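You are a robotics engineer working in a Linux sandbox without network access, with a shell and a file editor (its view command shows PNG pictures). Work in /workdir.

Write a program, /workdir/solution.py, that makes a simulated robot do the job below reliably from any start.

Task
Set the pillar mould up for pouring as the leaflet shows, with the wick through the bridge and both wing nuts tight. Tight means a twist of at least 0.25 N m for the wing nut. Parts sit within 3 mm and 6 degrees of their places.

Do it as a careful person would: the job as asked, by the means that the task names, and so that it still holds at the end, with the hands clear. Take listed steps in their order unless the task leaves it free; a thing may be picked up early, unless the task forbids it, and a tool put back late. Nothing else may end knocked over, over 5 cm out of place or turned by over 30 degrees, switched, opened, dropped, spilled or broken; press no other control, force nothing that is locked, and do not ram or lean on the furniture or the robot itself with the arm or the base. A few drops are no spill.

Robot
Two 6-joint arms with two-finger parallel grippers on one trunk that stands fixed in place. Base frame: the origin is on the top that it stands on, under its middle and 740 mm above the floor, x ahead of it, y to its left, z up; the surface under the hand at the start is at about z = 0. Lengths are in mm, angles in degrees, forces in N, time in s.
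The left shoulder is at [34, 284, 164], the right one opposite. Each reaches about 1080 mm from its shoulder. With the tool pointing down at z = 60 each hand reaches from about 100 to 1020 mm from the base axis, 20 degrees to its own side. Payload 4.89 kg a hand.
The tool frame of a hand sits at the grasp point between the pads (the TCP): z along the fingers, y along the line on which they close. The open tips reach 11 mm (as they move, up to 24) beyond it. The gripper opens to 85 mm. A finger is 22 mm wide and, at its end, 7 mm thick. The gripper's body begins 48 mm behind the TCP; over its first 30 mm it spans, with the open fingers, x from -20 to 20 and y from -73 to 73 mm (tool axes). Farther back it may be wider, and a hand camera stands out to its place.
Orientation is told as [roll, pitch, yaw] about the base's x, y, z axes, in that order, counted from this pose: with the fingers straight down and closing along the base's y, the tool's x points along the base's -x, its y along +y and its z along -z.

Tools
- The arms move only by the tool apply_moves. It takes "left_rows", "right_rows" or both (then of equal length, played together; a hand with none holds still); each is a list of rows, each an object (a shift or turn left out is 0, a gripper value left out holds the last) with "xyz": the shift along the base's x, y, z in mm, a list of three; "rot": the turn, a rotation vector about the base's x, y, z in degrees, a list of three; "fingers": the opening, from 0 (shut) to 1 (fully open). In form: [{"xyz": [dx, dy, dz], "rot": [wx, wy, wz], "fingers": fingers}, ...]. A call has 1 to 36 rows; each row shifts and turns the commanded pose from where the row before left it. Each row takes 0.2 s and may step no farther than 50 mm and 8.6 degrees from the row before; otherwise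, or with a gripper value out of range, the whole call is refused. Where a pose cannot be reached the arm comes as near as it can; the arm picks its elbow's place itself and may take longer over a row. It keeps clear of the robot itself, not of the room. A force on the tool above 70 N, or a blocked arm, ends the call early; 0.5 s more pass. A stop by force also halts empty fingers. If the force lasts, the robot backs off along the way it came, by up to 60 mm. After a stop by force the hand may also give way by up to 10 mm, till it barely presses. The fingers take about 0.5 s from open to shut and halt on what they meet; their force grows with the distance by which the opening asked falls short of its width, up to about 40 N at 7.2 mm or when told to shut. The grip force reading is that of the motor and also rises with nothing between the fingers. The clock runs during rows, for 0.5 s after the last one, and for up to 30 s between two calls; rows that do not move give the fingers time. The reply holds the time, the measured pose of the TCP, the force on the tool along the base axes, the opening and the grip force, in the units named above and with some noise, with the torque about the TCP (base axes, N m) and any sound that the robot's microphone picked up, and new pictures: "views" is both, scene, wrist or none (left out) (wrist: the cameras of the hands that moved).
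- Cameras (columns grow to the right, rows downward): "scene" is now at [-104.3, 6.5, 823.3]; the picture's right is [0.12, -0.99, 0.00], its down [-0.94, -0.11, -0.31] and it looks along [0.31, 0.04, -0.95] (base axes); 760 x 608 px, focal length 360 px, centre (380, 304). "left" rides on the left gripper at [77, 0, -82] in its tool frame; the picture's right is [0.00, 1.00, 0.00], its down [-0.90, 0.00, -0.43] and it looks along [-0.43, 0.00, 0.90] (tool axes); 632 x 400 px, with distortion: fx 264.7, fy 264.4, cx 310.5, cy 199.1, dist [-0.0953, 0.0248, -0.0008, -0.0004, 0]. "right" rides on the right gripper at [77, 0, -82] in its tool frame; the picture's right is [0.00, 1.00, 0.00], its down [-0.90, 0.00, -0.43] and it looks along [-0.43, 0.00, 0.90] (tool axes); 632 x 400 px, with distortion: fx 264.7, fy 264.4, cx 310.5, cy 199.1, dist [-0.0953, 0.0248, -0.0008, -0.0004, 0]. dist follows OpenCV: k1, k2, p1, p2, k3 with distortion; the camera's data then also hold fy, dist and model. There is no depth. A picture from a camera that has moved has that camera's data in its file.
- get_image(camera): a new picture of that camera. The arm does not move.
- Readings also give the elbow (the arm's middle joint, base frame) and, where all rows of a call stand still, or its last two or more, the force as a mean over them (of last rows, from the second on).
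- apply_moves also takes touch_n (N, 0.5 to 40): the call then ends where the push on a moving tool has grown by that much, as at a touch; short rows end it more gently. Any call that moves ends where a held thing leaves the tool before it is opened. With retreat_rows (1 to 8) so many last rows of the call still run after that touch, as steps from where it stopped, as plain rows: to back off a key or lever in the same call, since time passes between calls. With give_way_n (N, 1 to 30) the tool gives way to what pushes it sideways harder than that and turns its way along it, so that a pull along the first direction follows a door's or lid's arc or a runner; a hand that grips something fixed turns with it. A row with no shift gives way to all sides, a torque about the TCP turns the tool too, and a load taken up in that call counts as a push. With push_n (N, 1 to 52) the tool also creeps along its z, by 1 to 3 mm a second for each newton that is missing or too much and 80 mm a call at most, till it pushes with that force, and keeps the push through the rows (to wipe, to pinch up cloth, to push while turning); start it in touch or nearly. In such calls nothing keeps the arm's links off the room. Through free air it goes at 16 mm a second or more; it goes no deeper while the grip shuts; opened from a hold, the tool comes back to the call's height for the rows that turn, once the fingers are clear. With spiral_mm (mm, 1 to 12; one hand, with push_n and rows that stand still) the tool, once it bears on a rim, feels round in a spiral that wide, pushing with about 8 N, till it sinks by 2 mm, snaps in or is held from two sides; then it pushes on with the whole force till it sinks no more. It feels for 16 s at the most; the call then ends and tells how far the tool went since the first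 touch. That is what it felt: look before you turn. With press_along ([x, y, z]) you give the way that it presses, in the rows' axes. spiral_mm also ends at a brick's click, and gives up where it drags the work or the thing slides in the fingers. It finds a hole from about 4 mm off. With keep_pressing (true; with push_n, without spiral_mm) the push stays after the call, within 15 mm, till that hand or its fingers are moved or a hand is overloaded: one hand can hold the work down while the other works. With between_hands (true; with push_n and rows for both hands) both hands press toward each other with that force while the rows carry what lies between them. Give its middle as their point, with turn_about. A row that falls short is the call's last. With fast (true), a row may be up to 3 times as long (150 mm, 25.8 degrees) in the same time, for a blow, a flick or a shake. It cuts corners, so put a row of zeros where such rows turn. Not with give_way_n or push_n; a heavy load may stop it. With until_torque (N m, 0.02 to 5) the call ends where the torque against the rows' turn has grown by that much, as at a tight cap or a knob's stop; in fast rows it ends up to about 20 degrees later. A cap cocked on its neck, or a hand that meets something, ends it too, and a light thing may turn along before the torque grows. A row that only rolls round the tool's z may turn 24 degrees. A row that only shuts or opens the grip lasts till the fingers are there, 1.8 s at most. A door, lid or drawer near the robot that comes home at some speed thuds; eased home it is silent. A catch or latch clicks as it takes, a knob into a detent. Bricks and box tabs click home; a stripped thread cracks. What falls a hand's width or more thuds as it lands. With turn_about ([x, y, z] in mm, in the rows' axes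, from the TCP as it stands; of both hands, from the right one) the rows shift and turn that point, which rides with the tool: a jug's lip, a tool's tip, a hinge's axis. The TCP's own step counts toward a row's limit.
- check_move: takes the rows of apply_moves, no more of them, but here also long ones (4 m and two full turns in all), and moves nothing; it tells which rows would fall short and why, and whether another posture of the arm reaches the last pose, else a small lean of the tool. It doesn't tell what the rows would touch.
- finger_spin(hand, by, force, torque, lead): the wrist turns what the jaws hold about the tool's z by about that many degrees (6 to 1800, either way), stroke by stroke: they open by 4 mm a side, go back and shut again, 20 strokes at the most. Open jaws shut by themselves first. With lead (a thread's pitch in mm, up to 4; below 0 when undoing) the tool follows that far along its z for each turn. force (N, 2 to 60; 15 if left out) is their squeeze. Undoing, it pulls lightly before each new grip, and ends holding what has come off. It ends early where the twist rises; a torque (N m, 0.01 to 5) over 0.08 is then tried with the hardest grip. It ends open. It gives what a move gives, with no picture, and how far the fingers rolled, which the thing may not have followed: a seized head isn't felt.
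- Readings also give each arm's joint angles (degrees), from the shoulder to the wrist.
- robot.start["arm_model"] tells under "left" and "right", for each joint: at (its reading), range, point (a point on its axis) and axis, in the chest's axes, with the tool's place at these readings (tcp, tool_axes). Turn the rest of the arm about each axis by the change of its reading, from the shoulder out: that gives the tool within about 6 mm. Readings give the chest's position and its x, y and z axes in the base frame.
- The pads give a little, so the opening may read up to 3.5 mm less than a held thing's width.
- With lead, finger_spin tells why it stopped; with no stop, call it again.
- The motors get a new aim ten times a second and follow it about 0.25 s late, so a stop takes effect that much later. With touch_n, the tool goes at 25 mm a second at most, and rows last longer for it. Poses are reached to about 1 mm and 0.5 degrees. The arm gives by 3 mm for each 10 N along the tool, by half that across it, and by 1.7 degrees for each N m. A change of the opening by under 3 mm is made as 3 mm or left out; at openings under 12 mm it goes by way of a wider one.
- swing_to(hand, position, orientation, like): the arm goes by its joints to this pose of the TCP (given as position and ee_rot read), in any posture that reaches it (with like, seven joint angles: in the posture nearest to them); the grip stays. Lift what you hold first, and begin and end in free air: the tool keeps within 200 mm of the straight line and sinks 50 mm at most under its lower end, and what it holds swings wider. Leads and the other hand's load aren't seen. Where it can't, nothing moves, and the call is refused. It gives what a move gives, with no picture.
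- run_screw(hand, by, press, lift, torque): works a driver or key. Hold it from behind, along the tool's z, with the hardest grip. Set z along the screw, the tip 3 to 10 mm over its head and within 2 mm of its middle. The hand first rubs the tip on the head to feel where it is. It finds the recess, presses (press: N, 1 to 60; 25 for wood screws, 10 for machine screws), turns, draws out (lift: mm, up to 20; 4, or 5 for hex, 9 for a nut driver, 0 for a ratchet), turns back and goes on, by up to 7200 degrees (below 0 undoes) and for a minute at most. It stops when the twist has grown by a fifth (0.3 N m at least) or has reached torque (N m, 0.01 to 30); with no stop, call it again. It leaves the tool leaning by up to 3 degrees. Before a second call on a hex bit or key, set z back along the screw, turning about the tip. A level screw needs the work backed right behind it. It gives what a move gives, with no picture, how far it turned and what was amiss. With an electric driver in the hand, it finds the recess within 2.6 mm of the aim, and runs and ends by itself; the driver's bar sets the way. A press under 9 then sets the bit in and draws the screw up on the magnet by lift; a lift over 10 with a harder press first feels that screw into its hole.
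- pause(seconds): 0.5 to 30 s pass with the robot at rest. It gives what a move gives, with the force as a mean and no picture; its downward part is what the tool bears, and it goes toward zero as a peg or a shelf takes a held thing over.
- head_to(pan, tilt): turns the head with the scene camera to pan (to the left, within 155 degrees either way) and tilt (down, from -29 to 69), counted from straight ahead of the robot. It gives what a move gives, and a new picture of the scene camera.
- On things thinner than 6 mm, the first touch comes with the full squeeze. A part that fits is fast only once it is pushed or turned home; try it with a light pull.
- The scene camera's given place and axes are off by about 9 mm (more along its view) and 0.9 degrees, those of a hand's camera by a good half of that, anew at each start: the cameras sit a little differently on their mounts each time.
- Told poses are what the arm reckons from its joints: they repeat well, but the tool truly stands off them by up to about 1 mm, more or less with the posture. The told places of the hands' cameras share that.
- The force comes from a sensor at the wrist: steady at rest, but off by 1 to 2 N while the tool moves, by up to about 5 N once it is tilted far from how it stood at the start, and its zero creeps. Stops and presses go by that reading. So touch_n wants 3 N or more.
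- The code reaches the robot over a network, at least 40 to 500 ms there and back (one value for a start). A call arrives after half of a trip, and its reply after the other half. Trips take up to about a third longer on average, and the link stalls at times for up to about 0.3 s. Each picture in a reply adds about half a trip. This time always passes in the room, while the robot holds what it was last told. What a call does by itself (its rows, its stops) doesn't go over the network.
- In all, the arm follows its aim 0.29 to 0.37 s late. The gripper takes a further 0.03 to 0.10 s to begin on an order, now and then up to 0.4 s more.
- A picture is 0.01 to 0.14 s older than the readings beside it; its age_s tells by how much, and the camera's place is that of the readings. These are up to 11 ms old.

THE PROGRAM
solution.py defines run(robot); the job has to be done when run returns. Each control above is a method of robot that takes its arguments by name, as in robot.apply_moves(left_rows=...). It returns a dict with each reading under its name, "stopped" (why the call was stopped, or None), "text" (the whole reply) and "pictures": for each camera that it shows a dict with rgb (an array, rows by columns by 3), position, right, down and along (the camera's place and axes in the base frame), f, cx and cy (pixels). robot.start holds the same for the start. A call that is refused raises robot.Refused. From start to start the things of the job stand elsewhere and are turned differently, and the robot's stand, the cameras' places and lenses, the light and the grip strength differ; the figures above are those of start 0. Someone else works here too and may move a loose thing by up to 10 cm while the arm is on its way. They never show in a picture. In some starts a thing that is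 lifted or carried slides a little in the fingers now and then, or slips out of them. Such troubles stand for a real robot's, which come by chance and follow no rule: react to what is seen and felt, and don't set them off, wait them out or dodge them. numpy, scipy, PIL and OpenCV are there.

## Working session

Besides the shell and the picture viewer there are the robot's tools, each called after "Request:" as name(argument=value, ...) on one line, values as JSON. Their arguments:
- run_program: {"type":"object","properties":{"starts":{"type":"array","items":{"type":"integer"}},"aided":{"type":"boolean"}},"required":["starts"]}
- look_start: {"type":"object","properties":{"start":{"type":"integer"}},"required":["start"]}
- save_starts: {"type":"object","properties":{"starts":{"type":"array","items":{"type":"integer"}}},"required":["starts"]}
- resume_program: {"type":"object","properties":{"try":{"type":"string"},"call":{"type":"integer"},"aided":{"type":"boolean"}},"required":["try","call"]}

Start 0 reads:
t: 0.0
left_position: [526.1, 195.3, 307.8]
left_ee_rot: [0.0, 0.0, 0.0]
left_wrist_force: [0.0, 0.0, 0.0]
left_torque: [0.0, 0.0, 0.0]
left_gripper_width: 85.3
left_finger_force: 0.1
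left_joint angles: [10.7, 1.3, 0.0, 94.4, 95.7, 90.0, 10.7]
left_elbow: [68.0, 411.0, 589.1]
right_position: [519.9, -210.3, 267.7]
right_ee_rot: [0.0, 0.0, 0.0]
right_wrist_force: [0.0, 0.0, 0.0]
right_torque: [0.0, 0.0, 0.0]
right_gripper_width: 85.3
right_finger_force: 0.1
right_joint angles: [9.1, 0.5, 0.0, 101.2, 101.7, 90.0, 9.1]
right_elbow: [62.0, -413.0, 589.0]
chest position: [-0.1, -0.1, 164.0]
chest axes: [[1.0, 0.0, 0.0], [0.0, 1.0, 0.0], [0.0, 0.0, 1.0]]
head pan, tilt: [6.6, 71.7]
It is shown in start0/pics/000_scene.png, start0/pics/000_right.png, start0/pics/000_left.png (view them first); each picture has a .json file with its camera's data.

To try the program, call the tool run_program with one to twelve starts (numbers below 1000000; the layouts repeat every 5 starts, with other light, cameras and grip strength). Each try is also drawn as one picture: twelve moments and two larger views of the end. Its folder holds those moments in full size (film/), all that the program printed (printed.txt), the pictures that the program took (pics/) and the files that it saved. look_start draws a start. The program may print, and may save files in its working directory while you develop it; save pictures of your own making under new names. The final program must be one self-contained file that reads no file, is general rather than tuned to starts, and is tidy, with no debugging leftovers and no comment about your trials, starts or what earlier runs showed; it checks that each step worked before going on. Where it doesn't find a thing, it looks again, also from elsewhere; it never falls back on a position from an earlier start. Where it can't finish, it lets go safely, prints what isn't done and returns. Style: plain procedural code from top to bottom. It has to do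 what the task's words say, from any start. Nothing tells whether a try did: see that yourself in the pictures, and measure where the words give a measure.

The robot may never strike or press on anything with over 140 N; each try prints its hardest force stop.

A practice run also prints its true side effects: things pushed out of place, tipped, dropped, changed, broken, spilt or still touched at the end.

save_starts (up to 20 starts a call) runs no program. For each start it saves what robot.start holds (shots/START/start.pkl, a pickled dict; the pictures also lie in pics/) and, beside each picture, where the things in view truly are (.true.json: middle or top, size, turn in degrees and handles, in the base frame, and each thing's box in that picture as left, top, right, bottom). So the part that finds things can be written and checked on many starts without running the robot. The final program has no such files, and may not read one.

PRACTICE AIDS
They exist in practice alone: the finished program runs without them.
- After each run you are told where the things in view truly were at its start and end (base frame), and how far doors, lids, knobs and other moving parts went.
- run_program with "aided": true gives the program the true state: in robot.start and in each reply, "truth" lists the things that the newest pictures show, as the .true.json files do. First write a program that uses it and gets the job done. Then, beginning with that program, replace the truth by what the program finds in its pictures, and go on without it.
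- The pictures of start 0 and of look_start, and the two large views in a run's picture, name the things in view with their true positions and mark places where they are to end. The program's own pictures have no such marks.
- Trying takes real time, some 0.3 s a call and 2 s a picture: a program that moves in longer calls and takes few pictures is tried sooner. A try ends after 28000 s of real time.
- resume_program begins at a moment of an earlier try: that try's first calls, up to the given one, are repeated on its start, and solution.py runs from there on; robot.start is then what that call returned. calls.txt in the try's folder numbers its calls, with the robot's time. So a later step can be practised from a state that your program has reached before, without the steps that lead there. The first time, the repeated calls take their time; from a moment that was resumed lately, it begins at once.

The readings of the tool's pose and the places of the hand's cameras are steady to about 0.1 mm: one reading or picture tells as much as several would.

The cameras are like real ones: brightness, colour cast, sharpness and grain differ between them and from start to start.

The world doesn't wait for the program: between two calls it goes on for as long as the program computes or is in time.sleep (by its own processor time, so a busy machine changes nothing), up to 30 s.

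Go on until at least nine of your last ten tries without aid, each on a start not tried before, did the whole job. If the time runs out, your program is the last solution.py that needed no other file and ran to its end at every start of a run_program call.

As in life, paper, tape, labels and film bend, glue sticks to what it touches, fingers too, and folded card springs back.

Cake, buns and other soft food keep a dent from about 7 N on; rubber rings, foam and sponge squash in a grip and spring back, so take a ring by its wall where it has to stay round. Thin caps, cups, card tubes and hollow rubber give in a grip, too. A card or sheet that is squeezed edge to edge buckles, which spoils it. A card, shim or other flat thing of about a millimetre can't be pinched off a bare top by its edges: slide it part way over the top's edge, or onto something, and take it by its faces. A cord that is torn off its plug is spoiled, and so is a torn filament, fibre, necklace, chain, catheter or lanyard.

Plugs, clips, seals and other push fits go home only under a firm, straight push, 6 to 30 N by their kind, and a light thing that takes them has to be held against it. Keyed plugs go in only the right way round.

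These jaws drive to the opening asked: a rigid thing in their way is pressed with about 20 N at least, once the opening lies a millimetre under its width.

```bash
cd /workdir; ls -laR . | head -50; cat start0/pics/*.json; nproc; free -g; python3 -c "import cv2, numpy, scipy; print(cv2.__version__, numpy.__version__, scipy.__version__)"
```

```text
.:
total 16
drwxr-xr-x  4 agent agent 4096 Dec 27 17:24 .
drwxr-xr-x 22 root  root  4096 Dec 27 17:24 ..
drwxr-xr-x  2 agent agent 4096 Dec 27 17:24 pics
drwxr-xr-x  3 agent agent 4096 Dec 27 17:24 start0

./pics:
total 8
drwxr-xr-x 2 agent agent 4096 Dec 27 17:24 .
drwxr-xr-x 4 agent agent 4096 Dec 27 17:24 ..

./start0:
total 12
drwxr-xr-x 3 agent agent 4096 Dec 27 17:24 .
drwxr-xr-x 4 agent agent 4096 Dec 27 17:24 ..
drwxr-xr-x 2 agent agent 4096 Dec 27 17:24 pics

./start0/pics:
total 1272
drwxr-xr-x 2 agent agent   4096 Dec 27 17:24 .
drwxr-xr-x 3 agent agent   4096 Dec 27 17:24 ..
-rw-r--r-- 1 agent agent    273 Jan  1  1970 000_left.json
-rw-r--r-- 1 agent agent 388559 Jan  1  1970 000_left.png
-rw-r--r-- 1 agent agent    271 Jan  1  1970 000_right.json
-rw-r--r-- 1 agent agent 281208 Jan  1  1970 000_right.png
-rw-r--r-- 1 agent agent    194 Jan  1  1970 000_scene.json
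-rw-r--r-- 1 agent agent 607894 Jan  1  1970 000_scene.png
{"position": [448.3, 195.6, 389.6], "right": [-0.0011, 1.0, -0.0003], "down": [0.9026, 0.0011, 0.4304], "along": [0.4304, 0.0003, -0.9026], "f": 264.7, "cx": 310.5, "cy": 199.1, "fy": 264.4, "dist": [-0.0953, 0.0248, -0.0008, -0.0004, 0], "model": "radial", "age_s": 0.107}{"position": [443.7, -210.7, 349.2], "right": [-0.0006, 1.0, -0.0], "down": [0.9027, 0.0006, 0.4303], "along": [0.4303, 0.0002, -0.9027], "f": 264.7, "cx": 310.5, "cy": 199.1, "fy": 264.4, "dist": [-0.0953, 0.0248, -0.0008, -0.0004, 0], "model": "radial", "age_s": 0.087}{"position": [-104.3, 6.5, 823.3], "right": [0.1152, -0.9933, 0.0], "down": [-0.9429, -0.1094, -0.3147], "along": [0.3126, 0.0363, -0.9492], "f": 360.5, "cx": 380.0, "cy": 304.0, "age_s": 0.114}2
               total        used        free      shared  buff/cache   available
Mem:               3           0           3           0           0           3
Swap:              0           0           0
4.12.0 2.3.5 1.16.1
```

View /workdir/start0/pics/000_scene.png

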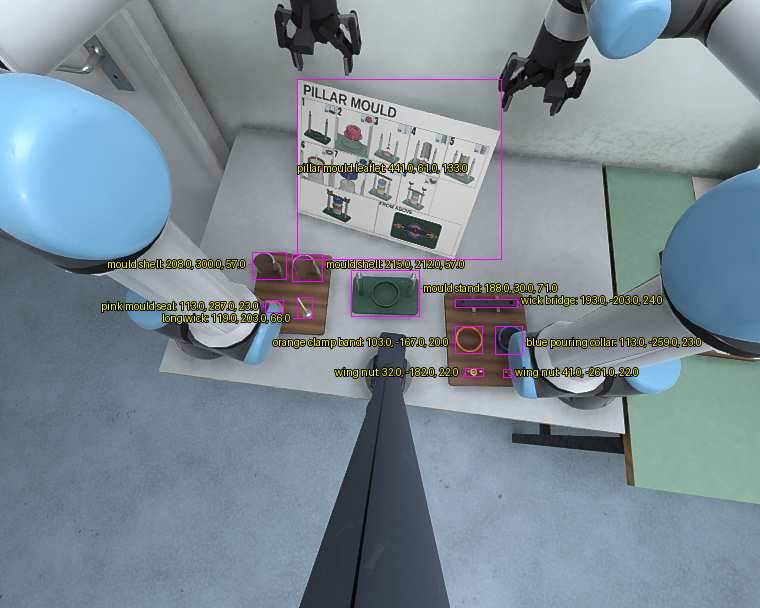

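View /workdir/start0/pics/000_right.png

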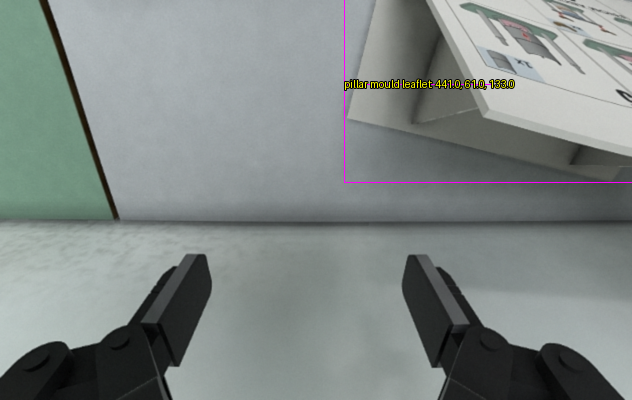

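View /workdir/start0/pics/000_left.png

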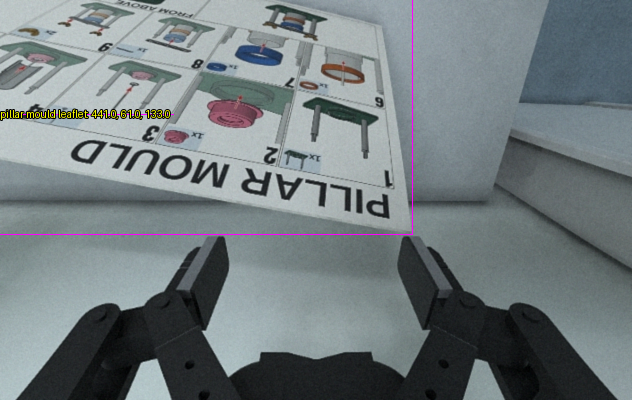

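Request:
save_starts(starts=[0,1,2,3,4,5,6,7,8,9,10,11,12,13,14,15,16,17,18,19])

```text
shots/0: start.pkl, pics/000_scene.true.json, pics/000_right.true.json, pics/000_left.true.json
shots/1: start.pkl, pics/000_scene.true.json, pics/000_right.true.json, pics/000_left.true.json
shots/2: start.pkl, pics/000_scene.true.json, pics/000_right.true.json, pics/000_left.true.json
shots/3: start.pkl, pics/000_scene.true.json, pics/000_right.true.json, pics/000_left.true.json
shots/4: start.pkl, pics/000_scene.true.json, pics/000_right.true.json, pics/000_left.true.json
shots/5: start.pkl, pics/000_scene.true.json, pics/000_right.true.json, pics/000_left.true.json
shots/6: start.pkl, pics/000_scene.true.json, pics/000_right.true.json, pics/000_left.true.json
shots/7: start.pkl, pics/000_scene.true.json, pics/000_right.true.json, pics/000_left.true.json
shots/8: start.pkl, pics/000_scene.true.json, pics/000_right.true.json, pics/000_left.true.json
shots/9: start.pkl, pics/000_scene.true.json, pics/000_right.true.json, pics/000_left.true.json
shots/10: start.pkl, pics/000_scene.true.json, pics/000_right.true.json, pics/000_left.true.json
shots/11: start.pkl, pics/000_scene.true.json, pics/000_right.true.json, pics/000_left.true.json
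shots/12: start.pkl, pics/000_scene.true.json, pics/000_right.true.json, pics/000_left.true.json
shots/13: start.pkl, pics/000_scene.true.json, pics/000_right.true.json, pics/000_left.true.json
shots/14: start.pkl, pics/000_scene.true.json, pics/000_right.true.json, pics/000_left.true.json
shots/15: start.pkl, pics/000_scene.true.json, pics/000_right.true.json, pics/000_left.true.json
shots/16: start.pkl, pics/000_scene.true.json, pics/000_right.true.json, pics/000_left.true.json
shots/17: start.pkl, pics/000_scene.true.json, pics/000_right.true.json, pics/000_left.true.json
shots/18: start.pkl, pics/000_scene.true.json, pics/000_right.true.json, pics/000_left.true.json
shots/19: start.pkl, pics/000_scene.true.json, pics/000_right.true.json, pics/000_left.true.json
```

Request:
look_start(start=1)

```text
t: 0.0
left_position: [572.5, 219.1, 351.5]
left_ee_rot: [0.0, 0.0, 0.1]
left_wrist_force: [0.0, 0.0, 0.0]
left_torque: [0.0, 0.0, 0.0]
left_gripper_width: 85.1
left_finger_force: 0.0
left_joint angles: [7.3, 5.7, 0.0, 83.3, 89.0, 90.0, 7.4]
left_elbow: [101.1, 408.1, 586.9]
right_position: [570.4, -277.7, 341.7]
right_ee_rot: [0.0, 0.0, 0.0]
right_wrist_force: [0.0, 0.0, 0.0]
right_torque: [0.0, 0.0, 0.0]
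right_gripper_width: 85.1
right_finger_force: 0.1
right_joint angles: [0.9, 2.7, 0.0, 88.0, 90.8, 90.0, 0.9]
right_elbow: [79.9, -412.8, 588.9]
chest position: [-0.1, 0.1, 164.1]
chest axes: [[1.0, 0.0004, 0.0], [-0.0004, 1.0, 0.0], [0.0, 0.0, 1.0]]
pictures: runs/002_start1/pics/000_scene.png, runs/002_start1/pics/000_right.png, runs/002_start1/pics/000_left.png
```

```bash
cd /workdir; ls shots/0 shots/0/pics; cat shots/0/pics/000_scene.true.json; echo; python3 -c "
import pickle
d=pickle.load(open('shots/0/start.pkl','rb'))
for k,v in d.items():
    if k=='pictures':
        for c,p in v.items(): print(c,{a:(b if a!='rgb' else b.shape) for a,b in p.items()})
    else: print(k,repr(v))
"
```

```text
shots/0:
pics
start.pkl

shots/0/pics:
000_left.json
000_left.png
000_left.true.json
000_right.json
000_right.png
000_right.true.json
000_scene.json
000_scene.png
000_scene.true.json
{"time_s": 0.0, "things": [{"name": "mould stand", "centre": [188.0, 30.0, 71.0], "size": [156.0, 92.0, 142.0], "yaw": -85.0, "tilt": 0, "foot_top_z": [0.0, 142.0], "box": [351, 270, 419, 316]}, {"name": "pink mould seal", "centre": [113.0, 287.0, 23.0], "size": [55.0, 55.0, 21.0], "yaw": -86.0, "tilt": 0, "foot_top_z": [12.0, 33.0], "box": [265, 300, 283, 312]}, {"name": "long wick", "centre": [119.0, 203.0, 66.0], "size": [20.0, 20.0, 107.0], "yaw": -86.0, "tilt": 0, "foot_top_z": [12.0, 119.0], "box": [297, 297, 312, 318]}, {"name": "mould shell", "centre": [208.0, 300.0, 57.0], "size": [55.0, 27.0, 90.0], "yaw": -86.0, "tilt": 0, "foot_top_z": [12.0, 102.0], "box": [252, 252, 286, 279]}, {"name": "mould shell", "centre": [215.0, 212.0, 57.0], "size": [55.0, 27.0, 90.0], "yaw": -86.0, "tilt": 0, "foot_top_z": [12.0, 102.0], "box": [292, 254, 322, 281]}, {"name": "orange clamp band", "centre":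 [103.0, -167.0, 20.0], "size": [58.0, 58.0, 16.0], "yaw": -83.0, "tilt": 0, "foot_top_z": [12.0, 28.0], "box": [455, 326, 482, 353]}, {"name": "blue pouring collar", "centre": [113.0, -259.0, 23.0], "size": [58.0, 58.0, 22.0], "yaw": -83.0, "tilt": 0, "foot_top_z": [12.0, 34.0], "box": [495, 326, 522, 354]}, {"name": "wick bridge", "centre": [193.0, -203.0, 24.0], "size": [140.0, 18.0, 8.0], "yaw": -83.0, "tilt": 0, "foot_top_z": [20.0, 28.0], "box": [455, 299, 517, 307]}, {"name": "wing nut", "centre": [32.0, -182.0, 22.0], "size": [37.0, 16.0, 21.0], "yaw": -83.0, "tilt": 0, "foot_top_z": [12.0, 33.0], "box": [465, 368, 483, 376]}, {"name": "wing nut", "centre": [41.0, -261.0, 22.0], "size": [37.0, 16.0, 21.0], "yaw": -83.0, "tilt": 0, "foot_top_z": [12.0, 33.0], "box": [503, 369, 511, 377]}, {"name": "pillar mould leaflet", "centre": [441.0, 61.0, 133.0], "size": [420.0, 193.0, 265.0], "yaw": -101.0, "tilt": 0, "foot_top_z": [0.0, 265.0], "box": [297, 79, 501, 259]}]}
stopped None
text 't: 0.0\nleft_position: [526.1, 195.3, 307.8]\nleft_ee_rot: [0.0, 0.0, 0.0]\nleft_wrist_force: [0.0, 0.0, 0.0]\nleft_torque: [0.0, 0.0, 0.0]\nleft_gripper_width: 85.3\nleft_finger_force: 0.1\nleft_joint angles: [10.7, 1.3, 0.0, 94.4, 95.7, 90.0, 10.7]\nleft_elbow: [68.0, 411.0, 589.1]\nright_position: [519.9, -210.3, 267.7]\nright_ee_rot: [0.0, 0.0, 0.0]\nright_wrist_force: [0.0, 0.0, 0.0]\nright_torque: [0.0, 0.0, 0.0]\nright_gripper_width: 85.3\nright_finger_force: 0.1\nright_joint angles: [9.1, 0.5, 0.0, 101.2, 101.7, 90.0, 9.1]\nright_elbow: [62.0, -413.0, 589.0]\nchest position: [-0.1, -0.1, 164.0]\nchest axes: [[1.0, 0.0, 0.0], [0.0, 1.0, 0.0], [0.0, 0.0, 1.0]]\nhead pan, tilt: [6.6, 71.7]'
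t 0.0
left_position [526.1, 195.3, 307.8]
left_ee_rot [0.0, 0.0, 0.0]
left_wrist_force [0.0, 0.0, 0.0]
left_torque [0.0, 0.0, 0.0]
left_gripper_width 85.3
left_finger_force 0.1
left_joint angles [10.7, 1.3, 0.0, 94.4, 95.7, 90.0, 10.7]
left_elbow [68.0, 411.0, 589.1]
right_position [519.9, -210.3, 267.7]
right_ee_rot [0.0, 0.0, 0.0]
right_wrist_force [0.0, 0.0, 0.0]
right_torque [0.0, 0.0, 0.0]
right_gripper_width 85.3
right_finger_force 0.1
right_joint angles [9.1, 0.5, 0.0, 101.2, 101.7, 90.0, 9.1]
right_elbow [62.0, -413.0, 589.0]
chest position [-0.1, -0.1, 164.0]
chest axes [[1.0, 0.0, 0.0], [0.0, 1.0, 0.0], [0.0, 0.0, 1.0]]
head pan, tilt [6.6, 71.7]
scene {'position': array([-104.3,    6.5,  823.3]), 'right': array([ 0.1152, -0.9933,  0.    ]), 'down': array([-0.9429, -0.1094, -0.3147]), 'along': array([ 0.3126,  0.0363, -0.9492]), 'f': 360.5, 'cx': 380.0, 'cy': 304.0, 'age_s': 0.114, 'rgb': (608, 760, 3)}
right {'position': array([ 443.7, -210.7,  349.2]), 'right': array([-6.e-04,  1.e+00, -0.e+00]), 'down': array([9.027e-01, 6.000e-04, 4.303e-01]), 'along': array([ 4.303e-01,  2.000e-04, -9.027e-01]), 'f': 264.7, 'cx': 310.5, 'cy': 199.1, 'fy': 264.4, 'dist': array([-0.0953,  0.0248, -0.0008, -0.0004,  0.    ]), 'model': 'radial', 'age_s': 0.087, 'rgb': (400, 632, 3)}
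left {'position': array([448.3, 195.6, 389.6]), 'right': array([-1.1e-03,  1.0e+00, -3.0e-04]), 'down': array([0.9026, 0.0011, 0.4304]), 'along': array([ 4.304e-01,  3.000e-04, -9.026e-01]), 'f': 264.7, 'cx': 310.5, 'cy': 199.1, 'fy': 264.4, 'dist': array([-0.0953,  0.0248, -0.0008, -0.0004,  0.    ]), 'model': 'radial', 'age_s': 0.107, 'rgb': (400, 632, 3)}
arm_model {'left': {'at': [10.7, 1.28, 0.0, 94.44, 95.73, 89.97, 10.72], 'range': [[-170.0, 170.0], [-95.0, 112.0], [0.0, 0.0], [2.0, 164.0], [-66.0, 273.0], [-170.0, 170.0], [-175.0, 175.0]], 'point': [[60.0, 420.0, 0.0], [34.4, 284.4, 0.0], [34.4, 284.4, 0.0], [68.0, 411.4, 424.9], [451.3, 338.9, 385.8], [427.7, 214.1, 385.8], [526.0, 195.5, 285.9]], 'axis': [[0.0, 0.0, -1.0], [0.1857, 0.9826, 0.0], [0.0, 0.0, 0.0], [0.1857, 0.9826, 0.0], [-0.1857, -0.9826, 0.0], [0.9826, -0.1857, 0.0002], [-0.0001, 0.0005, 1.0]], 'slides': [False, False, False, False, False, False, False], 'tcp': [526.0, 195.4, 143.8], 'tool_axes': [[-1.0, -0.0003, -0.0001], [-0.0003, 1.0, -0.0005], [0.0001, -0.0005, -1.0]]}, 'right': {'at': [9.11, 0.47, 0.0, 101.21, 101.66, 90.0, 9.11], 'range': [[-170.0, 170.0], [-95.0, 112.0], [0.0, 0.0], [2.0, 164.0], [-66.0, 273.0], [-170.0, 170.0], [-175.0, 175.0]], 'point': [[60.0, -420.0, 0.0], [38.1, -283.7, 0.0], [38.1, -283.7, 0.0], [62.3, -412.5, 425.0], [441.4, -351.8, 345.7], [421.3, -226.4, 345.7], [520.0, -210.5, 245.7]], 'axis': [[0.0, 0.0, 1.0], [-0.1583, 0.9874, 0.0], [0.0, 0.0, 0.0], [-0.1583, 0.9874, 0.0], [0.1583, -0.9874, 0.0], [-0.9874, -0.1583, 0.0003], [-0.0003, 0.0, -1.0]], 'slides': [False, False, False, False, False, False, False], 'tcp': [519.9, -210.5, 103.6], 'tool_axes': [[-1.0, -0.0001, 0.0003], [-0.0001, 1.0, 0.0], [-0.0003, 0.0, -1.0]]}}
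```

```bash
cd /workdir; python3 -c "
import json
for s in range(20):
    d=json.load(open(f'shots/{s}/pics/000_scene.true.json'))
    print(s)
    for t in (d if isinstance(d,list) else d.get('things',d)):
        print('  ',t)
" | head -120
```

```text
0
   {'name': 'mould stand', 'centre': [188.0, 30.0, 71.0], 'size': [156.0, 92.0, 142.0], 'yaw': -85.0, 'tilt': 0, 'foot_top_z': [0.0, 142.0], 'box': [351, 270, 419, 316]}
   {'name': 'pink mould seal', 'centre': [113.0, 287.0, 23.0], 'size': [55.0, 55.0, 21.0], 'yaw': -86.0, 'tilt': 0, 'foot_top_z': [12.0, 33.0], 'box': [265, 300, 283, 312]}
   {'name': 'long wick', 'centre': [119.0, 203.0, 66.0], 'size': [20.0, 20.0, 107.0], 'yaw': -86.0, 'tilt': 0, 'foot_top_z': [12.0, 119.0], 'box': [297, 297, 312, 318]}
   {'name': 'mould shell', 'centre': [208.0, 300.0, 57.0], 'size': [55.0, 27.0, 90.0], 'yaw': -86.0, 'tilt': 0, 'foot_top_z': [12.0, 102.0], 'box': [252, 252, 286, 279]}
   {'name': 'mould shell', 'centre': [215.0, 212.0, 57.0], 'size': [55.0, 27.0, 90.0], 'yaw': -86.0, 'tilt': 0, 'foot_top_z': [12.0, 102.0], 'box': [292, 254, 322, 281]}
   {'name': 'orange clamp band', 'centre': [103.0, -167.0, 20.0], 'size': [58.0, 58.0, 16.0], 'yaw': -83.0, 'tilt': 0, 'foot_top_z': [12.0, 28.0], 'box': [455, 326, 482, 353]}
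   {'name': 'blue pouring collar', 'centre': [113.0, -259.0, 23.0], 'size': [58.0, 58.0, 22.0], 'yaw': -83.0, 'tilt': 0, 'foot_top_z': [12.0, 34.0], 'box': [495, 326, 522, 354]}
   {'name': 'wick bridge', 'centre': [193.0, -203.0, 24.0], 'size': [140.0, 18.0, 8.0], 'yaw': -83.0, 'tilt': 0, 'foot_top_z': [20.0, 28.0], 'box': [455, 299, 517, 307]}
   {'name': 'wing nut', 'centre': [32.0, -182.0, 22.0], 'size': [37.0, 16.0, 21.0], 'yaw': -83.0, 'tilt': 0, 'foot_top_z': [12.0, 33.0], 'box': [465, 368, 483, 376]}
   {'name': 'wing nut', 'centre': [41.0, -261.0, 22.0], 'size': [37.0, 16.0, 21.0], 'yaw': -83.0, 'tilt': 0, 'foot_top_z': [12.0, 33.0], 'box': [503, 369, 511, 377]}
   {'name': 'pillar mould leaflet', 'centre': [441.0, 61.0, 133.0], 'size': [420.0, 193.0, 265.0], 'yaw': -101.0, 'tilt': 0, 'foot_top_z': [0.0, 265.0], 'box': [297, 79, 501, 259]}
1
   {'name': 'mould stand', 'centre': [201.0, 7.0, 71.0], 'size': [156.0, 92.0, 142.0], 'yaw': -57.0, 'tilt': 0, 'foot_top_z': [0.0, 142.0], 'box': [325, 309, 410, 377]}
   {'name': 'pink mould seal', 'centre': [175.0, 294.0, 23.0], 'size': [55.0, 55.0, 21.0], 'yaw': -110.0, 'tilt': 0, 'foot_top_z': [12.0, 33.0], 'box': [212, 331, 239, 348]}
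   {'name': 'mould shell', 'centre': [267.0, 267.0, 57.0], 'size': [55.0, 27.0, 90.0], 'yaw': -110.0, 'tilt': 0, 'foot_top_z': [12.0, 102.0], 'box': [223, 280, 258, 314]}
   {'name': 'mould shell', 'centre': [237.0, 184.0, 57.0], 'size': [55.0, 27.0, 90.0], 'yaw': -110.0, 'tilt': 0, 'foot_top_z': [12.0, 102.0], 'box': [262, 298, 294, 332]}
   {'name': 'orange clamp band', 'centre': [105.0, -184.0, 20.0], 'size': [58.0, 58.0, 16.0], 'yaw': -84.0, 'tilt': 0, 'foot_top_z': [12.0, 28.0], 'box': [445, 387, 476, 418]}
   {'name': 'wick bridge', 'centre': [195.0, -221.0, 24.0], 'size': [140.0, 18.0, 8.0], 'yaw': -84.0, 'tilt': 0, 'foot_top_z': [20.0, 28.0], 'box': [446, 354, 517, 364]}
   {'name': 'wing nut', 'centre': [34.0, -198.0, 22.0], 'size': [37.0, 16.0, 21.0], 'yaw': -84.0, 'tilt': 0, 'foot_top_z': [12.0, 33.0], 'box': [456, 436, 476, 445]}
   {'name': 'pillar mould leaflet', 'centre': [483.0, 58.0, 133.0], 'size': [420.0, 193.0, 265.0], 'yaw': -88.0, 'tilt': 0, 'foot_top_z': [0.0, 265.0], 'box': [244, 120, 471, 270]}
2
   {'name': 'mould stand', 'centre': [148.0, 25.0, 71.0], 'size': [156.0, 92.0, 142.0], 'yaw': -90.0, 'tilt': 0, 'foot_top_z': [0.0, 142.0], 'box': [320, 299, 400, 358]}
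   {'name': 'pink mould seal', 'centre': [89.0, 267.0, 23.0], 'size': [55.0, 55.0, 21.0], 'yaw': -81.0, 'tilt': 0, 'foot_top_z': [12.0, 33.0], 'box': [244, 310, 256, 335]}
   {'name': 'long wick', 'centre': [102.0, 184.0, 66.0], 'size': [20.0, 20.0, 107.0], 'yaw': -81.0, 'tilt': 0, 'foot_top_z': [12.0, 119.0], 'box': [271, 317, 287, 332]}
   {'name': 'mould shell', 'centre': [183.0, 287.0, 57.0], 'size': [55.0, 27.0, 90.0], 'yaw': -81.0, 'tilt': 0, 'foot_top_z': [12.0, 102.0], 'box': [225, 261, 261, 287]}
   {'name': 'mould shell', 'centre': [196.0, 200.0, 57.0], 'size': [55.0, 27.0, 90.0], 'yaw': -81.0, 'tilt': 0, 'foot_top_z': [12.0, 102.0], 'box': [268, 267, 301, 292]}
   {'name': 'orange clamp band', 'centre': [99.0, -139.0, 20.0], 'size': [58.0, 58.0, 16.0], 'yaw': -87.0, 'tilt': 0, 'foot_top_z': [12.0, 28.0], 'box': [415, 357, 444, 387]}
   {'name': 'blue pouring collar', 'centre': [104.0, -231.0, 23.0], 'size': [58.0, 58.0, 22.0], 'yaw': -87.0, 'tilt': 0, 'foot_top_z': [12.0, 34.0], 'box': [458, 367, 488, 397]}
   {'name': 'wick bridge', 'centre': [188.0, -180.0, 24.0], 'size': [140.0, 18.0, 8.0], 'yaw': -87.0, 'tilt': 0, 'foot_top_z': [20.0, 28.0], 'box': [426, 325, 493, 348]}
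   {'name': 'wing nut', 'centre': [28.0, -149.0, 22.0], 'size': [37.0, 16.0, 21.0], 'yaw': -87.0, 'tilt': 0, 'foot_top_z': [12.0, 33.0], 'box': [416, 403, 434, 411]}
   {'name': 'wing nut', 'centre': [32.0, -229.0, 22.0], 'size': [37.0, 16.0, 21.0], 'yaw': -87.0, 'tilt': 0, 'foot_top_z': [12.0, 33.0], 'box': [455, 413, 470, 421]}
   {'name': 'pillar mould leaflet', 'centre': [482.0, -74.0, 133.0], 'size': [420.0, 193.0, 265.0], 'yaw': -82.0, 'tilt': 0, 'foot_top_z': [0.0, 265.0], 'box': [347, 96, 585, 256]}
3
   {'name': 'mould stand', 'centre': [152.0, 19.0, 71.0], 'size': [156.0, 92.0, 142.0], 'yaw': -88.0, 'tilt': 0, 'foot_top_z': [0.0, 142.0], 'box': [413, 312, 556, 499]}
   {'name': 'pink mould seal', 'centre': [162.0, 298.0, 23.0], 'size': [55.0, 55.0, 21.0], 'yaw': -100.0, 'tilt': 0, 'foot_top_z': [12.0, 33.0], 'box': [258, 363, 304, 393]}
   {'name': 'long wick', 'centre': [147.0, 216.0, 66.0], 'size': [20.0, 20.0, 107.0], 'yaw': -100.0, 'tilt': 0, 'foot_top_z': [12.0, 119.0], 'box': [312, 312, 330, 407]}
   {'name': 'mould shell', 'centre': [258.0, 287.0, 57.0], 'size': [55.0, 27.0, 90.0], 'yaw': -100.0, 'tilt': 0, 'foot_top_z': [12.0, 102.0], 'box': [322, 296, 342, 365]}
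   {'name': 'mould shell', 'centre': [242.0, 200.0, 57.0], 'size': [55.0, 27.0, 90.0], 'yaw': -100.0, 'tilt': 0, 'foot_top_z': [12.0, 102.0], 'box': [374, 309, 400, 386]}
   {'name': 'orange clamp band', 'centre': [169.0, -139.0, 20.0], 'size': [58.0, 58.0, 16.0], 'yaw': -100.0, 'tilt': 0, 'foot_top_z': [12.0, 28.0], 'box': [591, 463, 661, 510]}
   {'name': 'blue pouring collar', 'centre': [154.0, -230.0, 23.0], 'size': [58.0, 58.0, 22.0], 'yaw': -100.0, 'tilt': 0, 'foot_top_z': [12.0, 34.0], 'box': [685, 506, 760, 557]}
   {'name': 'wing nut', 'centre': [97.0, -133.0, 22.0], 'size': [37.0, 16.0, 21.0], 'yaw': -100.0, 'tilt': 0, 'foot_top_z': [12.0, 33.0], 'box': [560, 493, 599, 528]}
   {'name': 'wing nut', 'centre': [84.0, -212.0, 22.0], 'size': [37.0, 16.0, 21.0], 'yaw': -100.0, 'tilt': 0, 'foot_top_z': [12.0, 33.0], 'box': [644, 532, 691, 571]}
   {'name': 'pillar mould leaflet', 'centre': [476.0, 30.0, 133.0], 'size': [420.0, 193.0, 265.0], 'yaw': -101.0, 'tilt': 0, 'foot_top_z': [0.0, 265.0], 'box': [443, 153, 713, 420]}
   {'name': 'shell board', 'centre': [207.0, 252.0, 7.0], 'size': [176.0, 200.0, 14.0], 'yaw': -100.0, 'tilt': 0, 'foot_top_z': [0.0, 14.0], 'box': [228, 360, 443, 420]}
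   {'name': 'room door lever', 'centre': [563.0, 711.0, 281.0], 'handles': [[485.0, 742.0, 282.0]], 'moves': 'turns', 'axis': [-1.0, 0.0, 0.0], 'pivot': [543.0, 672.0, 280.0], 'now': -0.0, 'shut_open': [0.0, 40.0], 'box': [231, 127, 296, 142]}
4
   {'name': 'mould stand', 'centre': [143.0, 19.0, 71.0], 'size': [156.0, 92.0, 142.0], 'yaw': -90.0, 'tilt': 0, 'foot_top_z': [0.0, 142.0], 'box': [330, 332, 420, 408]}
   {'name': 'pink mould seal', 'centre': [151.0, 292.0, 23.0], 'size': [55.0, 55.0, 21.0], 'yaw': -103.0, 'tilt': 0, 'foot_top_z': [12.0, 33.0], 'box': [227, 417, 257, 442]}
   {'name': 'long wick', 'centre': [132.0, 210.0, 66.0], 'size': [20.0, 20.0, 107.0], 'yaw': -103.0, 'tilt': 0, 'foot_top_z': [12.0, 119.0], 'box': [275, 412, 292, 426]}
   {'name': 'mould shell', 'centre': [246.0, 277.0, 57.0], 'size': [55.0, 27.0, 90.0], 'yaw': -103.0, 'tilt': 0, 'foot_top_z': [12.0, 102.0], 'box': [204, 368, 246, 394]}
   {'name': 'mould shell', 'centre': [226.0, 191.0, 57.0], 'size': [55.0, 27.0, 90.0], 'yaw': -103.0, 'tilt': 0, 'foot_top_z': [12.0, 102.0], 'box': [253, 355, 291, 382]}
   {'name': 'orange clamp band', 'centre': [91.0, -157.0, 20.0], 'size': [58.0, 58.0, 16.0], 'yaw': -74.0, 'tilt': 0, 'foot_top_z': [12.0, 28.0], 'box': [453, 334, 484, 366]}
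   {'name': 'blue pouring collar', 'centre': [116.0, -246.0, 23.0], 'size': [58.0, 58.0, 22.0], 'yaw': -74.0, 'tilt': 0, 'foot_top_z': [12.0, 34.0], 'box': [485, 302, 517, 334]}
   {'name': 'wick bridge', 'centre': [186.0, -178.0, 24.0], 'size': [140.0, 18.0, 8.0], 'yaw': -74.0, 'tilt': 0, 'foot_top_z': [20.0, 28.0], 'box': [426, 278, 480, 329]}
   {'name': 'wing nut', 'centre': [23.0, -183.0, 22.0], 'size': [37.0, 16.0, 21.0], 'yaw': -74.0, 'tilt': 0, 'foot_top_z': [12.0, 33.0], 'box': [492, 366, 506, 381]}
   {'name': 'wing nut', 'centre': [46.0, -260.0, 22.0], 'size': [37.0, 16.0, 21.0], 'yaw': -74.0, 'tilt': 0, 'foot_top_z': [12.0, 33.0], 'box': [520, 343, 529, 352]}
   {'name': 'pillar mould leaflet', 'centre': [462.0, 125.0, 133.0], 'size': [420.0, 193.0, 265.0], 'yaw': -81.0, 'tilt': 0, 'foot_top_z': [0.0, 265.0], 'box': [93, 108, 368, 354]}
5
   {'name': 'mould stand', 'centre': [188.0, 30.0, 71.0], 'size': [156.0, 92.0, 142.0], 'yaw': -85.0, 'tilt': 0, 'foot_top_z': [0.0, 142.0], 'box': [338, 340, 407, 384]}
   {'name': 'long wick', 'centre': [119.0, 203.0, 66.0], 'size': [20.0, 20.0, 107.0], 'yaw': -86.0, 'tilt': 0, 'foot_top_z': [12.0, 119.0], 'box': [282, 372, 297, 391]}
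   {'name': 'mould shell', 'centre': [208.0, 300.0, 57.0], 'size': [55.0, 27.0, 90.0], 'yaw': -86.0, 'tilt': 0, 'foot_top_z': [12.0, 102.0], 'box': [235, 327, 270, 352]}
   {'name': 'mould shell', 'centre': [215.0, 212.0, 57.0], 'size': [55.0, 27.0, 90.0], 'yaw': -86.0, 'tilt': 0, 'foot_top_z': [12.0, 102.0], 'box': [276, 327, 308, 352]}
   {'name': 'orange clamp band', 'centre': [103.0, -167.0, 20.0], 'size': [58.0, 58.0, 16.0], 'yaw': -83.0, 'tilt': 0, 'foot_top_z': [12.0, 28.0], 'box': [445, 391, 473, 420]}
   {'name': 'blue pouring collar', 'centre': [113.0, -259.0, 23.0], 'size': [58.0, 58.0, 22.0], 'yaw': -83.0, 'tilt': 0, 'foot_top_z': [12.0, 34.0], 'box': [486, 389, 513, 418]}
   {'name': 'wick bridge', 'centre': [193.0, -203.0, 24.0], 'size': [140.0, 18.0, 8.0], 'yaw': -83.0, 'tilt': 0, 'foot_top_z': [20.0, 28.0], 'box': [443, 361, 505, 372]}
   {'name': 'wing nut', 'centre': [32.0, -182.0, 22.0], 'size': [37.0, 16.0, 21.0], 'yaw': -83.0, 'tilt': 0, 'foot_top_z': [12.0, 33.0], 'box': [459, 436, 477, 445]}
   {'name': 'wing nut', 'centre': [41.0, -261.0, 22.0], 'size': [37.0, 16.0, 21.0], 'yaw': -83.0, 'tilt': 0, 'foot_top_z': [12.0, 33.0], 'box': [497, 435, 504, 443]}
   {'name': 'pillar mould leaflet', 'centre': [441.0, 61.0, 133.0], 'size': [420.0, 193.0, 265.0], 'yaw': -101.0, 'tilt': 0, 'foot_top_z': [0.0, 265.0], 'box': [279, 164, 473, 323]}
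6
   {'name': 'mould stand', 'centre': [201.0, 7.0, 71.0], 'size': [156.0, 92.0, 142.0], 'yaw': -57.0, 'tilt': 0, 'foot_top_z': [0.0, 142.0], 'box': [298, 283, 360, 386]}
   {'name': 'pink mould seal', 'centre': [175.0, 294.0, 23.0], 'size': [55.0, 55.0, 21.0], 'yaw': -110.0, 'tilt': 0, 'foot_top_z': [12.0, 33.0], 'box': [210, 457, 239, 472]}
   {'name': 'long wick', 'centre': [147.0, 215.0, 66.0], 'size': [20.0, 20.0, 107.0], 'yaw': -110.0, 'tilt': 0, 'foot_top_z': [12.0, 119.0], 'box': [257, 437, 277, 455]}
   {'name': 'mould shell', 'centre': [267.0, 267.0, 57.0], 'size': [55.0, 27.0, 90.0], 'yaw': -110.0, 'tilt': 0, 'foot_top_z': [12.0, 102.0], 'box': [171, 408, 218, 441]}
   {'name': 'mould shell', 'centre': [237.0, 184.0, 57.0], 'size': [55.0, 27.0, 90.0], 'yaw': -110.0, 'tilt': 0, 'foot_top_z': [12.0, 102.0], 'box': [222, 381, 264, 416]}
   {'name': 'orange clamp band', 'centre': [105.0, -184.0, 20.0], 'size': [58.0, 58.0, 16.0], 'yaw': -84.0, 'tilt': 0, 'foot_top_z': [12.0, 28.0], 'box': [420, 283, 451, 314]}
   {'name': 'blue pouring collar', 'centre': [115.0, -276.0, 23.0], 'size': [58.0, 58.0, 22.0], 'yaw': -84.0, 'tilt': 0, 'foot_top_z': [12.0, 34.0], 'box': [445, 247, 472, 278]}
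   {'name': 'wick bridge', 'centre': [195.0, -221.0, 24.0], 'size': [140.0, 18.0, 8.0], 'yaw': -84.0, 'tilt': 0, 'foot_top_z': [20.0, 28.0], 'box': [388, 229, 433, 286]}
   {'name': 'wing nut', 'centre': [34.0, -198.0, 22.0], 'size': [37.0, 16.0, 21.0], 'yaw': -84.0, 'tilt': 0, 'foot_top_z': [12.0, 33.0], 'box': [465, 306, 477, 323]}
   {'name': 'wing nut', 'centre': [42.0, -278.0, 22.0], 'size': [37.0, 16.0, 21.0], 'yaw': -84.0, 'tilt': 0, 'foot_top_z': [12.0, 33.0], 'box': [487, 283, 495, 290]}
   {'name': 'pillar mould leaflet', 'centre': [483.0, 58.0, 133.0], 'size': [420.0, 193.0, 265.0], 'yaw': -88.0, 'tilt': 0, 'foot_top_z': [0.0, 265.0], 'box': [43, 99, 314, 386]}
   {'name': 'shell board', 'centre': [211.0, 240.0, 7.0], 'size': [176.0, 200.0, 14.0], 'yaw': -110.0, 'tilt': 0, 'foot_top_z': [0.0, 14.0], 'box': [167, 365, 305, 482]}
7
   {'name': 'mould stand', 'centre': [148.0, 25.0, 71.0], 'size': [156.0, 92.0, 142.0], 'yaw': -90.0, 'tilt': 0, 'foot_top_z': [0.0, 142.0], 'box': [315, 382, 425, 452]}
   {'name': 'pink mould seal', 'centre': [89.0, 267.0, 23.0], 'size': [55.0, 55.0, 21.0], 'yaw': -81.0, 'tilt': 0, 'foot_top_z': [12.0, 33.0], 'box': [219, 457, 224, 479]}
   {'name': 'long wick', 'centre': [102.0, 184.0, 66.0], 'size': [20.0, 20.0, 107.0], 'yaw': -81.0, 'tilt': 0, 'foot_top_z': [12.0, 119.0], 'box': [249, 441, 269, 463]}
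   {'name': 'mould shell', 'centre': [183.0, 287.0, 57.0], 'size': [55.0, 27.0, 90.0], 'yaw': -81.0, 'tilt': 0, 'foot_top_z': [12.0, 102.0], 'box': [159, 383, 211, 419]}
   {'name': 'mould shell', 'centre': [196.0, 200.0, 57.0], 'size': [55.0, 27.0, 90.0], 'yaw': -81.0, 'tilt': 0, 'foot_top_z': [12.0, 102.0], 'box': [223, 369, 270, 406]}
   {'name': 'orange clamp band', 'centre': [99.0, -139.0, 20.0], 'size': [58.0, 58.0, 16.0], 'yaw': -87.0, 'tilt': 0, 'foot_top_z': [12.0, 28.0], 'box': [464, 419, 506, 461]}
   {'name': 'blue pouring collar', 'centre': [104.0, -231.0, 23.0], 'size': [58.0, 58.0, 22.0], 'yaw': -87.0, 'tilt': 0, 'foot_top_z': [12.0, 34.0], 'box': [526, 410, 570, 453]}
   {'name': 'wick bridge', 'centre': [188.0, -180.0, 24.0], 'size': [140.0, 18.0, 8.0], 'yaw': -87.0, 'tilt': 0, 'foot_top_z': [20.0, 28.0], 'box': [458, 366, 552, 390]}
   {'name': 'wing nut', 'centre': [28.0, -149.0, 22.0], 'size': [37.0, 16.0, 21.0], 'yaw': -87.0, 'tilt': 0, 'foot_top_z': [12.0, 33.0], 'box': [486, 484, 512, 497]}
   {'name': 'wing nut', 'centre': [32.0, -229.0, 22.0], 'size': [37.0, 16.0, 21.0], 'yaw': -87.0, 'tilt': 0, 'foot_top_z': [12.0, 33.0], 'box': [542, 477, 568, 489]}
   {'name': 'pillar mould leaflet', 'centre': [482.0, -74.0, 133.0], 'size': [420.0, 193.0, 265.0], 'yaw': -82.0, 'tilt': 0, 'foot_top_z': [0.0, 265.0], 'box': [262, 60, 566, 291]}
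8
   {'name': 'mould stand', 'centre': [152.0, 19.0, 71.0], 'size': [156.0, 92.0, 142.0], 'yaw': -88.0, 'tilt': 0, 'foot_top_z': [0.0, 142.0], 'box': [310, 311, 413, 380]}
   {'name': 'pink mould seal', 'centre': [162.0, 298.0, 23.0], 'size': [55.0, 55.0, 21.0], 'yaw': -100.0, 'tilt': 0, 'foot_top_z': [12.0, 33.0], 'box': [181, 291, 214, 316]}
   {'name': 'long wick', 'centre': [147.0, 216.0, 66.0], 'size': [20.0, 20.0, 107.0], 'yaw': -100.0, 'tilt': 0, 'foot_top_z': [12.0, 119.0], 'box': [227, 303, 250, 331]}
   {'name': 'mould shell', 'centre': [258.0, 287.0, 57.0], 'size': [55.0, 27.0, 90.0], 'yaw': -100.0, 'tilt': 0, 'foot_top_z': [12.0, 102.0], 'box': [188, 227, 233, 268]}
   {'name': 'mould shell', 'centre': [242.0, 200.0, 57.0], 'size': [55.0, 27.0, 90.0], 'yaw': -100.0, 'tilt': 0, 'foot_top_z': [12.0, 102.0], 'box': [239, 245, 280, 286]}
   {'name': 'orange clamp band', 'centre': [169.0, -139.0, 20.0], 'size': [58.0, 58.0, 16.0], 'yaw': -100.0, 'tilt': 0, 'foot_top_z': [12.0, 28.0], 'box': [442, 333, 480, 371]}
   {'name': 'blue pouring collar', 'centre': [154.0, -230.0, 23.0], 'size': [58.0, 58.0, 22.0], 'yaw': -100.0, 'tilt': 0, 'foot_top_z': [12.0, 34.0], 'box': [497, 352, 537, 391]}
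   {'name': 'wick bridge', 'centre': [246.0, -199.0, 24.0], 'size': [140.0, 18.0, 8.0], 'yaw': -100.0, 'tilt': 0, 'foot_top_z': [20.0, 28.0], 'box': [463, 294, 548, 332]}
   {'name': 'wing nut', 'centre': [97.0, -133.0, 22.0], 'size': [37.0, 16.0, 21.0], 'yaw': -100.0, 'tilt': 0, 'foot_top_z': [12.0, 33.0], 'box': [439, 388, 462, 401]}
   {'name': 'wing nut', 'centre': [84.0, -212.0, 22.0], 'size': [37.0, 16.0, 21.0], 'yaw': -100.0, 'tilt': 0, 'foot_top_z': [12.0, 33.0], 'box': [488, 407, 512, 419]}
   {'name': 'pillar mould leaflet', 'centre': [476.0, 30.0, 133.0], 'size': [420.0, 193.0, 265.0], 'yaw': -101.0, 'tilt': 0, 'foot_top_z': [0.0, 265.0], 'box': [264, 3, 551, 261]}
   {'name': 'shell board', 'centre': [207.0, 252.0, 7.0], 'size': [176.0, 200.0, 14.0], 'yaw': -100.0, 'tilt': 0, 'foot_top_z': [0.0, 14.0], 'box': [170, 222, 304, 361]}
   {'name': 'collar board', 'centre': [170.0, -186.0, 11.0], 'size': [184.0, 216.0, 21.0], 'yaw': -100.0, 'tilt': 0, 'foot_top_z': [0.0, 21.0], 'box': [413, 282, 562, 441]}
9
   {'name': 'mould stand', 'centre': [143.0, 19.0, 71.0], 'size': [156.0, 92.0, 142.0], 'yaw': -90.0, 'tilt': 0, 'foot_top_z': [0.0, 142.0], 'box': [372, 282, 450, 362]}
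   {'name': 'pink mould seal', 'centre': [151.0, 292.0, 23.0], 'size': [55.0, 55.0, 21.0], 'yaw': -103.0, 'tilt': 0, 'foot_top_z': [12.0, 33.0], 'box': [317, 224, 341, 247]}
   {'name': 'long wick', 'centre': [132.0, 210.0, 66.0], 'size': [20.0, 20.0, 107.0], 'yaw': -103.0, 'tilt': 0, 'foot_top_z': [12.0, 119.0], 'box': [342, 245, 351, 270]}
   {'name': 'mould shell', 'centre': [246.0, 277.0, 57.0], 'size': [55.0, 27.0, 90.0], 'yaw': -103.0, 'tilt': 0, 'foot_top_z': [12.0, 102.0], 'box': [351, 187, 371, 226]}
   {'name': 'mould shell', 'centre': [226.0, 191.0, 57.0], 'size': [55.0, 27.0, 90.0], 'yaw': -103.0, 'tilt': 0, 'foot_top_z': [12.0, 102.0], 'box': [372, 219, 391, 257]}
   {'name': 'orange clamp band', 'centre': [91.0, -157.0, 20.0], 'size': [58.0, 58.0, 16.0], 'yaw': -74.0, 'tilt': 0, 'foot_top_z': [12.0, 28.0], 'box': [438, 385, 468, 415]}
   {'name': 'blue pouring collar', 'centre': [116.0, -246.0, 23.0], 'size': [58.0, 58.0, 22.0], 'yaw': -74.0, 'tilt': 0, 'foot_top_z': [12.0, 34.0], 'box': [479, 408, 510, 429]}
   {'name': 'wick bridge', 'centre': [186.0, -178.0, 24.0], 'size': [140.0, 18.0, 8.0], 'yaw': -74.0, 'tilt': 0, 'foot_top_z': [20.0, 28.0], 'box': [461, 354, 526, 396]}
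   {'name': 'wing nut', 'centre': [23.0, -183.0, 22.0], 'size': [37.0, 16.0, 21.0], 'yaw': -74.0, 'tilt': 0, 'foot_top_z': [12.0, 33.0], 'box': [430, 427, 447, 439]}
   {'name': 'pillar mould leaflet', 'centre': [462.0, 125.0, 133.0], 'size': [420.0, 193.0, 265.0], 'yaw': -81.0, 'tilt': 0, 'foot_top_z': [0.0, 265.0], 'box': [380, 55, 618, 284]}
10Traceback (most recent call last):
  File "<string>", line 7, in <module>
    print('  ',t)
    ~~~~~^^^^^^^^
BrokenPipeError: [Errno 32] Broken pipe
```

```bash
cd /workdir; mkdir -p tmp; python3 -c "
import cv2,numpy as np,pickle
for k in range(0,20,6):
    ims=[cv2.imread(f'shots/{s}/pics/000_scene.png') for s in range(k,min(k+6,20))]
    while len(ims)<6: ims.append(ims[0]*0)
    cv2.imwrite(f'tmp/m{k}.png',np.vstack([np.hstack(ims[:3]),np.hstack(ims[3:])]))
for s in range(20):
    d=pickle.load(open(f'shots/{s}/start.pkl','rb'))
    p=d['pictures']['scene']
    print(s,p['position'],p['f'],d.get('head pan, tilt'),d['left_position'],d['right_position'],d['chest position'],d['pictures']['left']['f'],d['pictures']['right']['f'], p.get('dist'))
"
```

```text
0 [-104.3    6.5  823.3] 360.5 [6.6, 71.7] [526.1, 195.3, 307.8] [519.9, -210.3, 267.7] [-0.1, -0.1, 164.0] 264.7 264.7 None
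1 [-124.6  -65.4 1039.8] 540.4 None [572.5, 219.1, 351.5] [570.4, -277.7, 341.7] [-0.1, 0.1, 164.1] 264.7 264.7 None
2 [ -26.6  -71.1 1047.2] 503.0 None [512.7, 227.7, 337.5] [530.9, -181.2, 357.8] [0.1, 0.2, 164.1] 264.7 264.7 None
3 [-470.9 -420.4  355.9] 835.2 None [467.6, 309.7, 275.4] [536.3, -166.6, 331.0] [0.1, 0.0, 164.0] 264.7 264.7 None
4 [ -68.   104.3 1041.6] 544.2 None [506.9, 238.5, 350.7] [536.1, -165.6, 341.1] [0.0, -0.0, 164.0] 264.7 264.7 None
5 [-91.8   3.7 832.2] 364.7 [3.2, 63.5] [536.8, 261.4, 355.4] [558.2, -209.2, 272.1] [0.0, 0.1, 164.1] 264.7 264.7 None
6 [-99.9 201.8 999.2] 565.7 None [440.8, 176.0, 273.5] [493.4, -267.4, 295.6] [0.1, 0.2, 163.9] 264.7 264.7 None
7 [ -80.2   26.2 1040.1] 700.6 None [506.6, 241.0, 294.9] [543.6, -139.7, 295.6] [-0.1, 0.0, 163.9] 264.7 264.7 None
8 [-93.7 -68.4 970. ] 618.4 None [479.2, 291.3, 268.3] [517.4, -218.1, 263.2] [-0.0, 0.1, 163.9] 264.7 264.7 None
9 [ -98.7 -155.9 1022.1] 489.3 None [560.5, 211.3, 284.5] [521.7, -207.2, 266.2] [-0.2, -0.1, 164.1] 264.7 264.7 None
10 [-518.1 -447.   329.4] 667.8 None [526.1, 194.1, 319.8] [513.3, -226.7, 344.4] [-0.1, -0.1, 164.1] 264.7 264.7 None
11 [ -46.7  -56.1 1074.6] 582.5 None [541.6, 143.9, 306.2] [555.7, -328.8, 252.3] [0.1, -0.1, 164.0] 264.7 264.7 None
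12 [ -52.8    9.3 1057.7] 569.3 None [581.0, 289.8, 311.9] [513.3, -227.8, 323.4] [0.1, -0.1, 164.0] 264.7 264.7 None
13 [ 67.2 674.6 711.2] 642.6 None [503.8, 246.1, 341.7] [534.6, -169.9, 273.0] [-0.0, 0.2, 164.0] 264.7 264.7 None
14 [-88.6  12.  830.9] 307.1 [9.5, 61.8] [526.4, 193.6, 321.9] [515.5, -223.2, 251.4] [0.1, 0.1, 164.2] 264.7 264.7 None
15 [ -55.    69.7 1000.5] 515.9 None [522.2, 204.0, 353.7] [532.6, -175.8, 270.5] [0.1, -0.0, 163.9] 264.7 264.7 None
16 [ -67.6   91.3 1041.6] 522.7 None [531.1, 182.8, 323.6] [552.2, -222.1, 335.1] [0.0, 0.0, 164.0] 264.7 264.7 None
17 [-95.3  13.7 830.4] 297.7 [12.0, 65.0] [519.2, 212.1, 348.3] [531.4, -180.4, 288.4] [-0.1, 0.0, 164.1] 264.7 264.7 None
18 [ -51.3    9.7 1025.9] 567.3 None [591.3, 301.4, 274.7] [523.0, -202.5, 305.9] [-0.1, 0.1, 164.0] 264.7 264.7 None
19 [-89.3   5.9 834.5] 394.2 [4.8, 61.6] [582.0, 265.0, 265.1] [535.6, -167.8, 355.1] [-0.1, -0.0, 164.2] 264.7 264.7 None
```

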